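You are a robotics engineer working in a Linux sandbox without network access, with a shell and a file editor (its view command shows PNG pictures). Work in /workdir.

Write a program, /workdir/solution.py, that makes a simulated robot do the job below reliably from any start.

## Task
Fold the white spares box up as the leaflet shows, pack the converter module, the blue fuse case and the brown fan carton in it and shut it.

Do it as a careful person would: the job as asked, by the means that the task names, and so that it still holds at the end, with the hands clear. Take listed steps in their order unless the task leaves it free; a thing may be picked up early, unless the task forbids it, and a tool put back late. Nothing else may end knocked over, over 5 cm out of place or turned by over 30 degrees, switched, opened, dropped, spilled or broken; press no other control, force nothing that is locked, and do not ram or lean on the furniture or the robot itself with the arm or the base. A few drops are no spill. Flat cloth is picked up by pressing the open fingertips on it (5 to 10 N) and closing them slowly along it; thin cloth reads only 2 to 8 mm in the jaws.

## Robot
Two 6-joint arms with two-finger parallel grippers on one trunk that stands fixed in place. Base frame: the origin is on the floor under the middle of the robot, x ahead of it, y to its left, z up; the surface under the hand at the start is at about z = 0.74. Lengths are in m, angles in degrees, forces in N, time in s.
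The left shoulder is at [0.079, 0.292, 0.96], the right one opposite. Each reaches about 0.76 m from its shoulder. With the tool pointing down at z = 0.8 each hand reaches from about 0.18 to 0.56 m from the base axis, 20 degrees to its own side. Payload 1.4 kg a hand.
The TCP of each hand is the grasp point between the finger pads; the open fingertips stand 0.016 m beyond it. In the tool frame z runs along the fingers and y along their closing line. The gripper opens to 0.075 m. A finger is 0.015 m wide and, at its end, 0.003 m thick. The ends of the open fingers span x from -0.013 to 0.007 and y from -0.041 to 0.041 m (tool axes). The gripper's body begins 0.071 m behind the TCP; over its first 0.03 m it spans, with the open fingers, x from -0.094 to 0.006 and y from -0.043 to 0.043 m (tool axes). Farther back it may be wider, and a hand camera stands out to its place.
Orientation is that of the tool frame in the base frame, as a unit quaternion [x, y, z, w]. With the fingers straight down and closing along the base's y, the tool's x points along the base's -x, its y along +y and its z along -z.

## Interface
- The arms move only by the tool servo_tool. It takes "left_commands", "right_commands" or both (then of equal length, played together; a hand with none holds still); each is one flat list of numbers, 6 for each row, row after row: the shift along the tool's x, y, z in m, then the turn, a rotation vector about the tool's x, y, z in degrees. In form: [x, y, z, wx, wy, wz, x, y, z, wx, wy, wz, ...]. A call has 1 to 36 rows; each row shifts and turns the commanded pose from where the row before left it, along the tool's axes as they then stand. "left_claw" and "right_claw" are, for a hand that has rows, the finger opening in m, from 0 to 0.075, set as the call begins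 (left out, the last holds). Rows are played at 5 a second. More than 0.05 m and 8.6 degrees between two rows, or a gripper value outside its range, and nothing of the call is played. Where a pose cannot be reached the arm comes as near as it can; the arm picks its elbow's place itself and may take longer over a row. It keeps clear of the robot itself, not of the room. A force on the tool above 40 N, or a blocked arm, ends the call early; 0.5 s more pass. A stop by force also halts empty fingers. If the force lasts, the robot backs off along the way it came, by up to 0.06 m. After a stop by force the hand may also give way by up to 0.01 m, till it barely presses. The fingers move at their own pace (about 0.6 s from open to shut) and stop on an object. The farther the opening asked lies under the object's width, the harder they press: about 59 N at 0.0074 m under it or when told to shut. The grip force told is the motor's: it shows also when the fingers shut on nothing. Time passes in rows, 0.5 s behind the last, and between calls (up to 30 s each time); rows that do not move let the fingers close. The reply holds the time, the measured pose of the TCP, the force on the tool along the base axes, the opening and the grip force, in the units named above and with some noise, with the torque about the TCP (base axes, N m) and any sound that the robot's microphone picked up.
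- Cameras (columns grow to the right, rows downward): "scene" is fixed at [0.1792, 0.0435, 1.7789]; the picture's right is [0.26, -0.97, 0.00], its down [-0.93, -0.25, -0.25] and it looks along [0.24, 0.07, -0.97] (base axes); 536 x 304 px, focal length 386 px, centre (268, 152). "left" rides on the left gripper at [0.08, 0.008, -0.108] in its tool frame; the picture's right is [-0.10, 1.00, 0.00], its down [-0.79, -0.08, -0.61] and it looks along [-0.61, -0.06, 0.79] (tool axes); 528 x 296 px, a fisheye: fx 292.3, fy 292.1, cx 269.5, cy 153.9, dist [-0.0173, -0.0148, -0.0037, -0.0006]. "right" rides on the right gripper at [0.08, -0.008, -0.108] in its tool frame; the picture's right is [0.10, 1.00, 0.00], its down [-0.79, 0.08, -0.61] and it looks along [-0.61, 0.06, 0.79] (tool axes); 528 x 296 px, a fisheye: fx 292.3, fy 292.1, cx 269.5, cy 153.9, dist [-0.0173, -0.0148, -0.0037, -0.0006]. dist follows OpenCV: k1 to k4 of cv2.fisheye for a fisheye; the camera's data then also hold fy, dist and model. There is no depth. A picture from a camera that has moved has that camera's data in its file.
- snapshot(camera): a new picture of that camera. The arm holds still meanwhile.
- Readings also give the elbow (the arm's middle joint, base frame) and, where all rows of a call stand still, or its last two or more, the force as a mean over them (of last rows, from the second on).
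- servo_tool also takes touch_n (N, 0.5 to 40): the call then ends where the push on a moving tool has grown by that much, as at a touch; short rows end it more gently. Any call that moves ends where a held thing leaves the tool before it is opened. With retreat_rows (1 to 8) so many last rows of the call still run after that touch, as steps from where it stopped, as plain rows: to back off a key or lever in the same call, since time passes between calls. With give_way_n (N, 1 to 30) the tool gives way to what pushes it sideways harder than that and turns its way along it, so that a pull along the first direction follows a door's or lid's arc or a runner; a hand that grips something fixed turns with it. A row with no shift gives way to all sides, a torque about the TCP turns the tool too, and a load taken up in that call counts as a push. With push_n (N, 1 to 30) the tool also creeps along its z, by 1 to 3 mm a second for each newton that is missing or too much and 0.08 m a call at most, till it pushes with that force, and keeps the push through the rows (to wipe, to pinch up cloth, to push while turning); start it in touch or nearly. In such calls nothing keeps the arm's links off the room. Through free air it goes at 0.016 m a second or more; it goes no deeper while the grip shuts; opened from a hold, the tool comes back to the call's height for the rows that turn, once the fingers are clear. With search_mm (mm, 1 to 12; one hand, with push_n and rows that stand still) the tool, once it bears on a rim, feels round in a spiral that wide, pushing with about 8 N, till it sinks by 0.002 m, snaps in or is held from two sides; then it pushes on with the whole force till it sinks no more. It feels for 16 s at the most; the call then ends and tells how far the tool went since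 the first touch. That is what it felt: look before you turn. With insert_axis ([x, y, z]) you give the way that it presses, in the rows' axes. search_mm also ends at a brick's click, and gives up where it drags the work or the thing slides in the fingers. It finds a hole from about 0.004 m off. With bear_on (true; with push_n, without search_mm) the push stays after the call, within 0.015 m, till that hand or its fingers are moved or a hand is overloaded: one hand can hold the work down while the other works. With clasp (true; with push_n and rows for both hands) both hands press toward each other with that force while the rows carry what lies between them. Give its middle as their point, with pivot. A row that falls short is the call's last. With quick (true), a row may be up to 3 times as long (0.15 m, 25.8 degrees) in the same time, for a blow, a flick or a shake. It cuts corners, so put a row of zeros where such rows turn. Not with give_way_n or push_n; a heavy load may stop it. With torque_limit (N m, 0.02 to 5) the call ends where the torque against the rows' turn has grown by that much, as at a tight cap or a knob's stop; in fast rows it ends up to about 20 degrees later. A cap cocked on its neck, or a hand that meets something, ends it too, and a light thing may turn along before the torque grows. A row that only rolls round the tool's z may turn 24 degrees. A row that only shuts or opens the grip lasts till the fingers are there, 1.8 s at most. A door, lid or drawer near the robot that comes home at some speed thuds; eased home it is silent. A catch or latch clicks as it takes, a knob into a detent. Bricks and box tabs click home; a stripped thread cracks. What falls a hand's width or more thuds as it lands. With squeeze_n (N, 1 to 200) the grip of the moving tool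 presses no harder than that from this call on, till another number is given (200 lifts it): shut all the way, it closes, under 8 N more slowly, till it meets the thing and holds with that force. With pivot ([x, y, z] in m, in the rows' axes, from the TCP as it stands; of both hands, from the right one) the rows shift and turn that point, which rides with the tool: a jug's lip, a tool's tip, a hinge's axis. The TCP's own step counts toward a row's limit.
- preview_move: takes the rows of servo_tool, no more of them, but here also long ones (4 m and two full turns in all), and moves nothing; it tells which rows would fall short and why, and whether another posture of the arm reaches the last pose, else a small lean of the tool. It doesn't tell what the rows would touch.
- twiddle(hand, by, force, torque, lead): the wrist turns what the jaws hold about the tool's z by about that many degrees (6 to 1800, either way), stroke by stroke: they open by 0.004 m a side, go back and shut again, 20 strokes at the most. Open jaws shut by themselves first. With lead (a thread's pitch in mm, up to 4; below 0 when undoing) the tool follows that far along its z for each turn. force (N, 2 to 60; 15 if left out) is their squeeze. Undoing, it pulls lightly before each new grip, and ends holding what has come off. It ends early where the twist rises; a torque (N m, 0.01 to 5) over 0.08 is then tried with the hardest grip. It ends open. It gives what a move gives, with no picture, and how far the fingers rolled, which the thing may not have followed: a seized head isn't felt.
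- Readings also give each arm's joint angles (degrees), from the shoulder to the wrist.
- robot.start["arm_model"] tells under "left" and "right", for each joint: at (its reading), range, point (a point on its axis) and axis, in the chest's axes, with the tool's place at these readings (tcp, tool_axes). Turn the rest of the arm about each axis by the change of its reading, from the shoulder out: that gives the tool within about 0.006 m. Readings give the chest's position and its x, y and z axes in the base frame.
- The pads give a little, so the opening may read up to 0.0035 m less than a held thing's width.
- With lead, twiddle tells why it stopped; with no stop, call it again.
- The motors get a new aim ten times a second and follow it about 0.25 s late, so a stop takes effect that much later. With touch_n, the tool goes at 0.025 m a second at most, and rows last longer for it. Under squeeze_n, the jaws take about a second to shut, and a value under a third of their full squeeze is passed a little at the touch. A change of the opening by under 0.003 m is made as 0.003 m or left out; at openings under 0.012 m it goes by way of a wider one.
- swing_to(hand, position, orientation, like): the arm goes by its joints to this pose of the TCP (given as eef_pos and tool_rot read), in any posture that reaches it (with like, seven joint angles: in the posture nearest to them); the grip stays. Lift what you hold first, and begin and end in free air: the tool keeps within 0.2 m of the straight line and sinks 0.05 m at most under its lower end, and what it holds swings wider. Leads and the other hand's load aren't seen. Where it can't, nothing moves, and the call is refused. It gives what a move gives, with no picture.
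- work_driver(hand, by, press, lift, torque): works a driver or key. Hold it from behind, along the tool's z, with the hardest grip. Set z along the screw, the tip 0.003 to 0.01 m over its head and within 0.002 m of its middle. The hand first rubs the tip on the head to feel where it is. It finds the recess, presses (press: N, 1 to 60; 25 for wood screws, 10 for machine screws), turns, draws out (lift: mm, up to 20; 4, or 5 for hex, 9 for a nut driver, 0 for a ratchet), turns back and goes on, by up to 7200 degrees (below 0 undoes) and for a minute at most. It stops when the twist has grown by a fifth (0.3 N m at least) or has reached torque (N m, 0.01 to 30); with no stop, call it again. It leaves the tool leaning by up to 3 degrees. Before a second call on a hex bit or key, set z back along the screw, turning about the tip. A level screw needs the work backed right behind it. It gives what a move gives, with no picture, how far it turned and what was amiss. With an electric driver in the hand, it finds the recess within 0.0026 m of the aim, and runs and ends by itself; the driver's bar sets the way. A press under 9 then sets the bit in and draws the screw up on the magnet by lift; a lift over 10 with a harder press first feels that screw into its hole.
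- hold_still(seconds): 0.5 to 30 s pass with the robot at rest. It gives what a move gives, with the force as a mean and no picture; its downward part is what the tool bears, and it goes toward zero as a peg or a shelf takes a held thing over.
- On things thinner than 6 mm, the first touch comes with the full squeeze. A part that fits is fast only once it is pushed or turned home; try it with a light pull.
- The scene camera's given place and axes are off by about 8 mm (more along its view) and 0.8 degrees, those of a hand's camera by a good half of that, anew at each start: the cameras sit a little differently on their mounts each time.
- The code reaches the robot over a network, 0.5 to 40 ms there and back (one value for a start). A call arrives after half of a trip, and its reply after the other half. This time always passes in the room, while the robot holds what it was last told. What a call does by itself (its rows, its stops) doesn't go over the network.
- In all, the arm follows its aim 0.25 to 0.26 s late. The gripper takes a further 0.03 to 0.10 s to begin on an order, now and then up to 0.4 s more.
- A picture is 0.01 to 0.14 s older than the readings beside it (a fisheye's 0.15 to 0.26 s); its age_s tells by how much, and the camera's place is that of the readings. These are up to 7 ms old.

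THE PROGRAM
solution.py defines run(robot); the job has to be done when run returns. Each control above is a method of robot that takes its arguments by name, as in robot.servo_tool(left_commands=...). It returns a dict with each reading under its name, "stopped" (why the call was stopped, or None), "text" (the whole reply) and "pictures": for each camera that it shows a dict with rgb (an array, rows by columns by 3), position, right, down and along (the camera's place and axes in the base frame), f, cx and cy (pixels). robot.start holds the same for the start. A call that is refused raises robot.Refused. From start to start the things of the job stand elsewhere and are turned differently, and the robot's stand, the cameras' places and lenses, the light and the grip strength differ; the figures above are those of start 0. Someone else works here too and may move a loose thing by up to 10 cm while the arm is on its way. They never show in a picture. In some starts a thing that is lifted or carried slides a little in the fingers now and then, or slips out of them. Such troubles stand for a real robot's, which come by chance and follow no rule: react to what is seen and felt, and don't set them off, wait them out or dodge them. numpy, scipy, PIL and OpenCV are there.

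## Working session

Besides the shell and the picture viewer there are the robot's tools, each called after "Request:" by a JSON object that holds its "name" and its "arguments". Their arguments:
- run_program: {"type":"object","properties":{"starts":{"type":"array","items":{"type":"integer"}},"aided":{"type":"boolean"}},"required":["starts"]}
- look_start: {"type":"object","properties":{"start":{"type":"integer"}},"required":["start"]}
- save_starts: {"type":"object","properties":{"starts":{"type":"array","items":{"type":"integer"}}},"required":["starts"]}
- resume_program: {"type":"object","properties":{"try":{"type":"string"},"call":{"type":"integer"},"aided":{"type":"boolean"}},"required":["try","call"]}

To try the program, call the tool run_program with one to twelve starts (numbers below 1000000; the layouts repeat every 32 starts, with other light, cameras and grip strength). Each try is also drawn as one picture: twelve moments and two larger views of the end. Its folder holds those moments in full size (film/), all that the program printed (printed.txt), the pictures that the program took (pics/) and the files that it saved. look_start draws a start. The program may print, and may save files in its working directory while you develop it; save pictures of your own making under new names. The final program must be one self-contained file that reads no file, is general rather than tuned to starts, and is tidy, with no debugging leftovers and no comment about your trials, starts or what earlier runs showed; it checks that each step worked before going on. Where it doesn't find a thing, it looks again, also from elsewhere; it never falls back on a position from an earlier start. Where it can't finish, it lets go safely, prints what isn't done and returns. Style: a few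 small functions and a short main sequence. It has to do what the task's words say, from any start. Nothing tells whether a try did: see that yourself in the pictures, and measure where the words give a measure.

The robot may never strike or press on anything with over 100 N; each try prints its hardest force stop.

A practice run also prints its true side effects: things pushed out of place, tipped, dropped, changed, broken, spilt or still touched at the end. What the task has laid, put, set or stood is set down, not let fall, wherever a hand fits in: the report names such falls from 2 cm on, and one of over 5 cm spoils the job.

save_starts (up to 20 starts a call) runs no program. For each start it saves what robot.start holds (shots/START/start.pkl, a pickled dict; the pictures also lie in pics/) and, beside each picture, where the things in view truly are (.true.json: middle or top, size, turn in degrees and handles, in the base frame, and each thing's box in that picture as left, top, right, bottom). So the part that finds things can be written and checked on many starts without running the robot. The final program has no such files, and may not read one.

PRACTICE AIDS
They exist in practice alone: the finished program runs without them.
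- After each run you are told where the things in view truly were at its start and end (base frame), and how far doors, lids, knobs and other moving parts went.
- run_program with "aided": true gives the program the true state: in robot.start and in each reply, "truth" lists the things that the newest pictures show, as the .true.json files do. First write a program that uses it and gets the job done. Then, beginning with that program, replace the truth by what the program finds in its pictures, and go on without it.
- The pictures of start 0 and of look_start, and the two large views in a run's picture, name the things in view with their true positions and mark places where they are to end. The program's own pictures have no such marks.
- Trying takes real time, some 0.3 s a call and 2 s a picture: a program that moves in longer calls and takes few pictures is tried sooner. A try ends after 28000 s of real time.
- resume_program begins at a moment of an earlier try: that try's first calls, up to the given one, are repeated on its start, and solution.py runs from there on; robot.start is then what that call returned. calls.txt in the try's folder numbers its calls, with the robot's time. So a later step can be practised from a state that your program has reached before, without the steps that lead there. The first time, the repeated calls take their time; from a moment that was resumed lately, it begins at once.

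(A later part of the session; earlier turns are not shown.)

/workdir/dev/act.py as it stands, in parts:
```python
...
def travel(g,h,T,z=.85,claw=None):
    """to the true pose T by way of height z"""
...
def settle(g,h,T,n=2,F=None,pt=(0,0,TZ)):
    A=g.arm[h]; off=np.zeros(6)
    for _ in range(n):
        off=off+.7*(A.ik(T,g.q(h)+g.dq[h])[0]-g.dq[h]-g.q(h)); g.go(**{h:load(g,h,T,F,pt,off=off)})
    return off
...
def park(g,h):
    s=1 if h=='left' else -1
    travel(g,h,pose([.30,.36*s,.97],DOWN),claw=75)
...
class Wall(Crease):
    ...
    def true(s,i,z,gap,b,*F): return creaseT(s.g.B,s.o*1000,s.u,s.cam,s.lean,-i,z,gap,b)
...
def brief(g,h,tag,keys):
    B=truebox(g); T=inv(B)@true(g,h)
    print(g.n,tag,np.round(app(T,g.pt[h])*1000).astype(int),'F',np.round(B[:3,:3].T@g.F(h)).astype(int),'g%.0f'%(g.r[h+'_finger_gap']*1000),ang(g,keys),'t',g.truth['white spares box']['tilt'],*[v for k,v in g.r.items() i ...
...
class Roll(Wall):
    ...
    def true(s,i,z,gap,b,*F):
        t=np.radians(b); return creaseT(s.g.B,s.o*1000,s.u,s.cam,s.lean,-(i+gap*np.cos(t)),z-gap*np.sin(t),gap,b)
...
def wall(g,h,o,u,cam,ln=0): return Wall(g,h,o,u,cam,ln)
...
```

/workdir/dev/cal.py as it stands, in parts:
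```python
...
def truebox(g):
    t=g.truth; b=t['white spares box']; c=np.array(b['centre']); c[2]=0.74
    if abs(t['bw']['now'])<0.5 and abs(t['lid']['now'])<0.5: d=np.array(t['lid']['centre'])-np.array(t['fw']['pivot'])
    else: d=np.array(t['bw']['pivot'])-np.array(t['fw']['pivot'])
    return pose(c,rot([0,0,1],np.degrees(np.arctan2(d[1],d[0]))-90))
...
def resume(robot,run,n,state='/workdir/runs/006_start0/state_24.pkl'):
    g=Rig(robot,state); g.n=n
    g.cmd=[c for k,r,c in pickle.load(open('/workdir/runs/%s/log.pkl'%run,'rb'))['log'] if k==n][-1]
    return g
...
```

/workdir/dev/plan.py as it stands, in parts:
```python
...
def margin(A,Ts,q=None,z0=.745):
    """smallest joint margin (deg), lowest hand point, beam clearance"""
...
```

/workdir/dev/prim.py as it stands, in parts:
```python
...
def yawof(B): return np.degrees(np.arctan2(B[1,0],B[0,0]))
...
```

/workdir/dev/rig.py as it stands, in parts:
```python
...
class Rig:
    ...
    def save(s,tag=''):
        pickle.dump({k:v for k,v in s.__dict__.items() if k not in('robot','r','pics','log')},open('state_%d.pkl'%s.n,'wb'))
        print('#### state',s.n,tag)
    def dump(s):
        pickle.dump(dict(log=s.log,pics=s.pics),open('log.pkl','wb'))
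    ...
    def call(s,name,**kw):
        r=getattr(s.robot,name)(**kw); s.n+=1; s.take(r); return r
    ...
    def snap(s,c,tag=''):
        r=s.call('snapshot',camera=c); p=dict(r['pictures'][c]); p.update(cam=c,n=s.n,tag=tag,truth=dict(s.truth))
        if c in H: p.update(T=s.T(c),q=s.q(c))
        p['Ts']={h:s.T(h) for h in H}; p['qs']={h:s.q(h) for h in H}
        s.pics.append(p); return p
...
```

Request:
{"name": "resume_program", "arguments": {"try": "068_start0", "call": 565, "aided": true}}

```text
start 0: the program ran to its end; ended at 1183 s after 19 calls; force stops 1, the hardest at 40 N; side effects: none; picture: runs/069_start0/film.png
truly, at the start (base frame, m): white spares box middle [0.415, 0.133, 0.741], turned -5.0 degrees; converter module middle [0.571, -0.081, 0.749], turned -130.0 degrees; white spares box inside top [0.415, 0.135, 0.743], turned -5.0 degrees; blue fuse case middle [0.406, -0.308, 0.749], turned -120.0 degrees; brown fan carton middle [0.434, -0.145, 0.749], turned 18.0 degrees; white spares box left side middle [0.287, 0.144, 0.741], turned to 0.0 degrees (shut 90.0, open 0.0); white spares box back wall middle [0.424, 0.241, 0.741], turned to -0.0 degrees (shut 90.0, open 0.0); white spares box left back ear middle [0.297, 0.251, 0.741], turned to 0.0 degrees (shut 90.0, open 0.0); white spares box front wall middle [0.406, 0.025, 0.741], turned to -0.0 degrees (shut 90.0, open 0.0); white spares box left front ear middle [0.278, 0.037, 0.741], turned to -0.0 degrees (shut 90.0, open 0.0); white spares box wall top middle [0.403, -0.005, 0.741], turned to -0.0 degrees (shut 90.0, open 0.0); white spares box right side middle [0.543, 0.122, 0.741], turned to 0.0 degrees (shut 90.0, open 0.0); white spares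 box lid middle [0.433, 0.344, 0.741], turned to 0.0 degrees (shut 90.0, open 0.0); white spares box left lid wing middle [0.317, 0.357, 0.741], turned to 0.0 degrees (shut 90.0, open 0.0); white spares box right back ear middle [0.552, 0.229, 0.741], turned to 0.0 degrees (shut 90.0, open 0.0); white spares box inner wall middle [0.4, -0.034, 0.741], turned to -0.0 degrees (shut 90.0, open 0.0)
truly, at the end (base frame, m): white spares box middle [0.4, 0.153, 0.741], turned -3.0 degrees; converter module middle [0.571, -0.081, 0.749], turned -130.0 degrees; white spares box inside top [0.4, 0.154, 0.743], turned -3.0 degrees; blue fuse case middle [0.406, -0.308, 0.749], turned -120.0 degrees; brown fan carton middle [0.434, -0.145, 0.749], turned 18.0 degrees; white spares box left lid wing middle [0.293, 0.373, 0.742], turned to 0.1 degrees (shut 90.0, open 0.0); white spares box left back ear middle [0.332, 0.238, 0.768], turned to 82.8 degrees (shut 90.0, open 0.0); white spares box lid flap middle [0.415, 0.443, 0.764], turned to 83.3 degrees (shut 90.0, open 0.0); white spares box lid middle [0.411, 0.364, 0.741], turned to 0.0 degrees (shut 90.0, open 0.0); white spares box back wall middle [0.405, 0.261, 0.741], turned to -0.0 degrees (shut 90.0, open 0.0); white spares box left side middle [0.298, 0.158, 0.768], turned to 89.6 degrees (shut 90.0, open 0.0); white spares box right back ear middle [0.477, 0.231, 0.768], turned to 81.8 degrees (shut 90.0, open 0.0); white spares box right lid wing middle [0.528, 0.361, 0.742], turned to 0.5 degrees (shut 90.0, open 0.0); white spares box wall top middle [0.396, 0.074, 0.794], turned to 93.0 degrees (shut 90.0, open 0.0); white spares box right side middle [0.501, 0.148, 0.768], turned to 89.6 degrees (shut 90.0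, open 0.0); white spares box inner wall middle [0.396, 0.078, 0.768], turned to 86.2 degrees (shut 90.0, open 0.0)
truly, parts that move: white spares box left side turns from 90 (shut) to 0 (open) degrees: 0 at the start, 0 to 89.6 on the way, 89.6 at the end; white spares box back wall turns from 90 (shut) to 0 (open) degrees: -0 at the start, -0.4 to 0.2 on the way, -0 at the end; white spares box left back ear turns from 90 (shut) to 0 (open) degrees: 0 at the start, 0 to 82.9 on the way, 82.8 at the end; white spares box front wall turns from 90 (shut) to 0 (open) degrees: -0 at the start, -0 to 90.5 on the way, 89.5 at the end; white spares box left front ear turns from 90 (shut) to 0 (open) degrees: -0 at the start, -0 to 90 on the way, 89.6 at the end; white spares box wall top turns from 90 (shut) to 0 (open) degrees: -0 at the start, -0 to 93.2 on the way, 93 at the end; white spares box right side turns from 90 (shut) to 0 (open) degrees: 0 at the start, 0 to 89.6 on the way, 89.6 at the end; white spares box lid turns from 90 (shut) to 0 (open) degrees: 0 at the start, -0.3 to 0 on the way, 0 at the end
(np.float64(53.38981821768688), np.float64(0.11790043820258211), np.float64(0.19130532947102064))
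573 3 89.6 80.8 98.4 tab y -74.02 z 0.74 gap 74.9 F 0 [ 0. -0.  1.] []
573  [ -2 -72  52] F [1 0 1] g75  t 0
574 8 89.6 80.8 98.4 tab y -74.02 z 0.74 gap 74.9 F 0 [1. 0. 6.] []
574  [ -3 -72  51] F [1 0 6] g75  t 0
575 14 89.6 80.8 98.4 tab y -74.02 z 0.74 gap 74.9 F 0 [ 1.  0. 11.] []
575  [ -3 -71  50] F [ 1  0 11] g75  t 0
576 20 89.6 85.8 93.4 tab y -73.94 z 0.16 gap 74.9 F 0 [ 2.  0. 17.] []
576  [ -5 -71  47] F [ 2  0 17] g75  t 0
577 26 90.0 90.7 89.6 tab y -74.99 z -0.48 gap 74.9 F 0 [ 3. -0. 22.] []
577  [ -8 -69  45] F [ 3  0 22] g75  t 0
clock: 1116.2
left_eef_pos: [0.3917, 0.0835, 0.8023]
left_tool_rot: [0.711, 0.678, -0.133, 0.129]
left_force: [2.7, -0.4, 21.5]
left_mean force: [3.12, -0.45, 21.65]
left_ft_torque: [-0.25, 0.86, 0.03]
left_finger_gap: 0.0749
left_grasp_force: 0.0
left_joint angles: [30.7, 32.2, 0.0, 104.5, 32.7, 71.3, -60.3]
left_elbow: [0.198, 0.2179, 1.1829]
right_eef_pos: [0.3069, -0.3513, 0.9566]
right_tool_rot: [0.021, 0.999, -0.026, 0.023]
right_force: [1.5, 0.0, -0.3]
right_mean force: [0.99, 0.07, 0.44]
right_ft_torque: [-0.04, 0.01, 0.03]
right_finger_gap: 0.0746
right_grasp_force: 0.1
right_joint angles: [-8.9, 2.6, 0.0, 106.9, 67.5, 92.6, -6.6]
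right_elbow: [0.092, -0.305, 1.224]
left joints allow a turn about the tool's z of: [50.0, -190.0]
chest position: [-0.0001, -0.0002, 0.96]
chest axes: [[1.0, 0.0, 0.0002], [0.0, 1.0, 0.0001], [-0.0002, -0.0001, 1.0]]
stops so far: 2, the hardest at 40 N
578 held 90.5 93.2 87.3 tab y -75.21 z -0.83 gap 74.9 F 0 [ 3. -0. 22.] []
#### state 578 
579 up 89.5 93.0 86.2 tab y -73.92 z -0.68 gap 74.9 F 0 [ 0. -0. -1.] []
581 wait 89.5 93.0 86.2 tab y -73.92 z -0.68 gap 74.9 F 0 [ 0.  0. -0.] []
#### state 584
```

```bash
cd /workdir
cat >> dev/act.py <<'E'
def passes(c,key,L=53.5,F=22,top=36,n=7,hold=30,first=True):
    g=c.g; a=lambda: round(sum(g.truth[k]['now'] for k in key.split()),1); r=np.radians
    for i in range(n):
        a0=a(); e=L*np.cos(r(a0))+1.5*np.sin(r(a0)); b0=-4.5 if a0<6 else 0; d=min(71-e,22); w=d+e-1
        if i==0 and first: travel(g,c.h,c.true(d,70,75,b0),claw=75); g.snap(c.h)
        c.go((d,12,75,b0),claw=75); c.off=settle(g,c.h,c.true(d,12,75,b0),1)
        c.go((d,3,75,b0,0,3),step=.005); d-=2; c.go((d,3,w,b0,0,3),claw=w,still=1); c.go((d+4,3,w,b0,0,F))
        c.go((d+4,3,w-3,b0,0,F),claw=0,squeeze_n=15 if a0<6 or a0>30 else 10,still=2); w=c.gap(); o=[a(),round(w,1)]
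        if w<25: print('pinched',o); g.call('hold_still',seconds=30); c.go((0,3,6,0,0,2)); c.go((d,12,75,0),claw=75,squeeze_n=200); g.B=truebox(g); return
        t=top; c.go((d-4,3,w-6,t/2,0,F),(d-10,3,w-14,t,0,F),turn=5,still=2); d-=10
        g.call('hold_still',seconds=hold); w1=c.gap(); o+=[a(),round(w1)]
        c.go((d,3,w1+10,t,0,F*.4),claw=min(75,w1+10),squeeze_n=200,still=1)
        c.go((d,3,75,t*.7,0,5),claw=75,still=1); c.go((d,3,75,0,0,2),(d,12,75,0)); g.B=truebox(g)
        brief(g,c.h,'d%.0f '%d+str(o)+' box %s %.1f'%(np.round(g.B[:2,3]*1000),yawof(g.B)),key)
        if a()>50: return
def closing(c,key,d=46,F=22,t=28,ws=(40,34,29)):
    g=c.g
    c.go((d,12,75,0),claw=75,still=1); c.off=settle(g,c.h,c.true(d,12,75,0),1); c.go((d+3,3,75,0,0,3),step=.005); c.go((d+6,3,75,3,0,F)); o=[]
    for w,b in[(d+8,5),(d+6,t*.6),(d+2,t)]+[(w,t) for w in ws]:
        c.go((d+6,3,w,b,0,F),claw=w,still=1); o.append((w,g.truth[key]['now'],round(g.r[c.h+'_grasp_force'])))
    g.call('hold_still',seconds=30); brief(g,c.h,str(o),key)
    for w,b in((35,t),(50,t),(62,t*.7),(75,5)): c.go((d,3,w,b,0,F*.6),claw=w)
    c.go((d,3,75,0)); c.go((d,75,75,0)); brief(g,c.h,'rest',key); g.B=truebox(g)
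E
cat > solution.py <<'E'
import sys; sys.path.insert(0,'/workdir/dev')
from act import *
def run(robot):
    g=resume(robot,'069_start0',584)
    try: main(g)
    finally: g.dump()
def main(g):
    g.snap('scene'); g.B=truebox(g)
    for k in('wL','wR','lid','fl','bw'): print(k,np.round(app(inv(g.B),g.truth[k]['pivot'])*1000))
    for key,sx in(('wR',1),('wL',-1)):
        c=wall(g,'left',(sx*97.5,225,0),(sx,0,0),(0,1,0),0); print(np.round(margin(g.arm['left'],[c.true(15,3,70,0),c.true(10,3,45,36)])[:3],3))
        passes(c,key,L=45); g.save(); closing(c,key,d=40,ws=(34,28,23,19)); g.save()
    park(g,'left'); g.snap('scene'); g.save()
E
```

```text
(no output)
```

Request:
{"name": "resume_program", "arguments": {"try": "069_start0", "call": 584, "aided": true}}

```text
start 0: the program crashed; ended at 1369 s after 57 calls; force stops 0; side effects: none; picture: runs/070_start0/film.png
truly, at the start (base frame, m): white spares box middle [0.415, 0.133, 0.741], turned -5.0 degrees; converter module middle [0.571, -0.081, 0.749], turned -130.0 degrees; white spares box inside top [0.415, 0.135, 0.743], turned -5.0 degrees; blue fuse case middle [0.406, -0.308, 0.749], turned -120.0 degrees; brown fan carton middle [0.434, -0.145, 0.749], turned 18.0 degrees; white spares box left side middle [0.287, 0.144, 0.741], turned to 0.0 degrees (shut 90.0, open 0.0); white spares box back wall middle [0.424, 0.241, 0.741], turned to -0.0 degrees (shut 90.0, open 0.0); white spares box left back ear middle [0.297, 0.251, 0.741], turned to 0.0 degrees (shut 90.0, open 0.0); white spares box front wall middle [0.406, 0.025, 0.741], turned to -0.0 degrees (shut 90.0, open 0.0); white spares box left front ear middle [0.278, 0.037, 0.741], turned to -0.0 degrees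 (shut 90.0, open 0.0); white spares box wall top middle [0.403, -0.005, 0.741], turned to -0.0 degrees (shut 90.0, open 0.0); white spares box right side middle [0.543, 0.122, 0.741], turned to 0.0 degrees (shut 90.0, open 0.0); white spares box lid middle [0.433, 0.344, 0.741], turned to 0.0 degrees (shut 90.0, open 0.0); white spares box left lid wing middle [0.317, 0.357, 0.741], turned to 0.0 degrees (shut 90.0, open 0.0); white spares box right back ear middle [0.552, 0.229, 0.741], turned to 0.0 degrees (shut 90.0, open 0.0); white spares box inner wall middle [0.4, -0.034, 0.741], turned to -0.0 degrees (shut 90.0, open 0.0)
truly, at the end (base frame, m): white spares box middle [0.356, 0.128, 0.742], turned 12.0 degrees; converter module middle [0.571, -0.081, 0.749], turned -130.0 degrees; white spares box inside top [0.356, 0.129, 0.743], turned 12.0 degrees; blue fuse case middle [0.406, -0.308, 0.749], turned -120.0 degrees; brown fan carton middle [0.434, -0.145, 0.749], turned 18.0 degrees; white spares box left lid wing middle [0.197, 0.313, 0.742], turned to 0.3 degrees (shut 90.0, open 0.0); white spares box left back ear middle [0.268, 0.193, 0.768], turned to 82.6 degrees (shut 90.0, open 0.0); white spares box lid middle [0.312, 0.334, 0.741], turned to 0.0 degrees (shut 90.0, open 0.0); white spares box lid flap middle [0.296, 0.412, 0.764], turned to 83.2 degrees (shut 90.0, open 0.0); white spares box back wall middle [0.334, 0.234, 0.742], turned to -0.0 degrees (shut 90.0, open 0.0); white spares box left side middle [0.257, 0.107, 0.768], turned to 89.5 degrees (shut 90.0, open 0.0); white spares box right lid wing middle [0.412, 0.359, 0.761], turned to 75.4 degrees (shut 90.0, open 0.0); white spares box right back ear middle [0.41, 0.223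, 0.768], turned to 81.6 degrees (shut 90.0, open 0.0); white spares box right side middle [0.456, 0.149, 0.768], turned to 89.5 degrees (shut 90.0, open 0.0); white spares box wall top middle [0.372, 0.051, 0.794], turned to 92.8 degrees (shut 90.0, open 0.0); white spares box inner wall middle [0.372, 0.055, 0.768], turned to 86.4 degrees (shut 90.0, open 0.0)
truly, parts that move: white spares box left side turns from 90 (shut) to 0 (open) degrees: 0 at the start, 0 to 89.6 on the way, 89.5 at the end; white spares box back wall turns from 90 (shut) to 0 (open) degrees: -0 at the start, -0.2 to -0 on the way, -0 at the end; white spares box left back ear turns from 90 (shut) to 0 (open) degrees: 0 at the start, 0 to 82.8 on the way, 82.6 at the end; white spares box front wall turns from 90 (shut) to 0 (open) degrees: -0 at the start, -0 to 90.5 on the way, 89.5 at the end; white spares box left front ear turns from 90 (shut) to 0 (open) degrees: -0 at the start, -0 to -0 on the way, -0 at the end; white spares box wall top turns from 90 (shut) to 0 (open) degrees: -0 at the start, -0 to 93.2 on the way, 92.8 at the end; white spares box right side turns from 90 (shut) to 0 (open) degrees: 0 at the start, 0 to 89.6 on the way, 89.5 at the end; white spares box lid turns from 90 (shut) to 0 (open) degrees: 0 at the start, -0.1 to 0.2 on the way, 0 at the end
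wL [-88. 215.   1.]
wR [105. 207.   1.]
lid [  6. 134.   1.]
fl [ 11. 287.   1.]
bw [ 3. 81.  1.]
[22.924  0.056  0.17 ]
STOP stopped in row 7 (left hand): the arm was blocked (hand on something outside); the command []
599 d10 [0.6, 61.1, 20.7, 0] box [397. 151.] 0.6 [ 86 223   7] F [-3 -1  0] g75 wR 21 t 0
STOP stopped in row 6 (left hand): the arm was blocked (hand on something outside); the command []
610 d10 [24.9, 62.4, 32.0, 0] box [388. 146.] 4.7 [107 221  12] F [-1  0  0] g75 wR 30 t 0
621 d10 [34.9, 59.5, 121.6, 3] box [382. 142.] 7.8 [102 223  10] F [-2 -1  1] g75 wR 71 t 0
#### state 621 
STOP stopped in row 2 (left hand): the arm was blocked (hand on something outside); the command []
STOP stopped in row 2 (left hand): the arm was blocked (hand on something outside); the command []
633 [(48, 95.1, 0), (46, 108.4, 0), (42, 117.6, 0), (34, 127.1, 0), (28, 94.3, 0), (23, 91.1, 0), (19, 96.1, 1)] [119 210   4] F [1 1 2] g19 wR 96 t 0
639 rest [119 216  68] F [0 0 0] g75 wR 75 t 0
#### state 639 
[7.69  0.056 0.   ]
STOP  ["left : row 11 (row 11: the arm would meet the robot's body; short by 0.013 m and 1.0 degrees)"]
Traceback (most recent call last):
  File "solution.py", line 5, in run
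    try: main(g)
         ~~~~^^^
  File "solution.py", line 12, in main
    passes(c,key,L=45); g.save(); closing(c,key,d=40,ws=(34,28,23,19)); g.save()
    ~~~~~~^^^^^^^^^^^^
  File "/workdir/dev/act.py", line 264, in passes
    if i==0 and first: travel(g,c.h,c.true(d,70,75,b0),claw=75); g.snap(c.h)
                       ~~~~~~^^^^^^^^^^^^^^^^^^^^^^^^^^^^^^^^^^
  File "/workdir/dev/act.py", line 18, in travel
    g.go(**{h:W},step=.045,turn=8,squeeze_n=200,**kw)
    ~~~~^^^^^^^^^^^^^^^^^^^^^^^^^^^^^^^^^^^^^^^^^^^^^
  File "/workdir/dev/rig.py", line 78, in go
    if short and getattr(s,'strict',True): raise RuntimeError('short')
                                           ^^^^^^^^^^^^^^^^^^^^^^^^^^^
RuntimeError: short
```

```bash
cd /workdir; ls dev; wc dev/*.py; ls runs | tail -5
```

```text
__pycache__
act.py
base.py
bundle.py
cal.py
colfit.py
colfit2.py
colfit3.py
kin1.py
maps.py
mont.py
ortho.py
plan.py
prim.py
rig.py
scan.py
show.py
stiff.py
t2.py
tips.py
  282  1040 19876 dev/act.py
   47   295  2168 dev/base.py
   64   184  4398 dev/bundle.py
  107   376  6412 dev/cal.py
   14    47   587 dev/colfit.py
   32   129  2111 dev/colfit2.py
   22    77  1395 dev/colfit3.py
   27    78  1629 dev/kin1.py
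   15    44   912 dev/maps.py
   12    36   643 dev/mont.py
    7    13   393 dev/ortho.py
   42   145  2326 dev/plan.py
   65   226  4315 dev/prim.py
   86   398  5338 dev/rig.py
   36   120  2085 dev/scan.py
    9    40   725 dev/show.py
   11    30   744 dev/stiff.py
   20    69  1121 dev/t2.py
   29    83  1855 dev/tips.py
  927  3430 59033 total
066_start0
067_start0
068_start0
069_start0
070_start0
```

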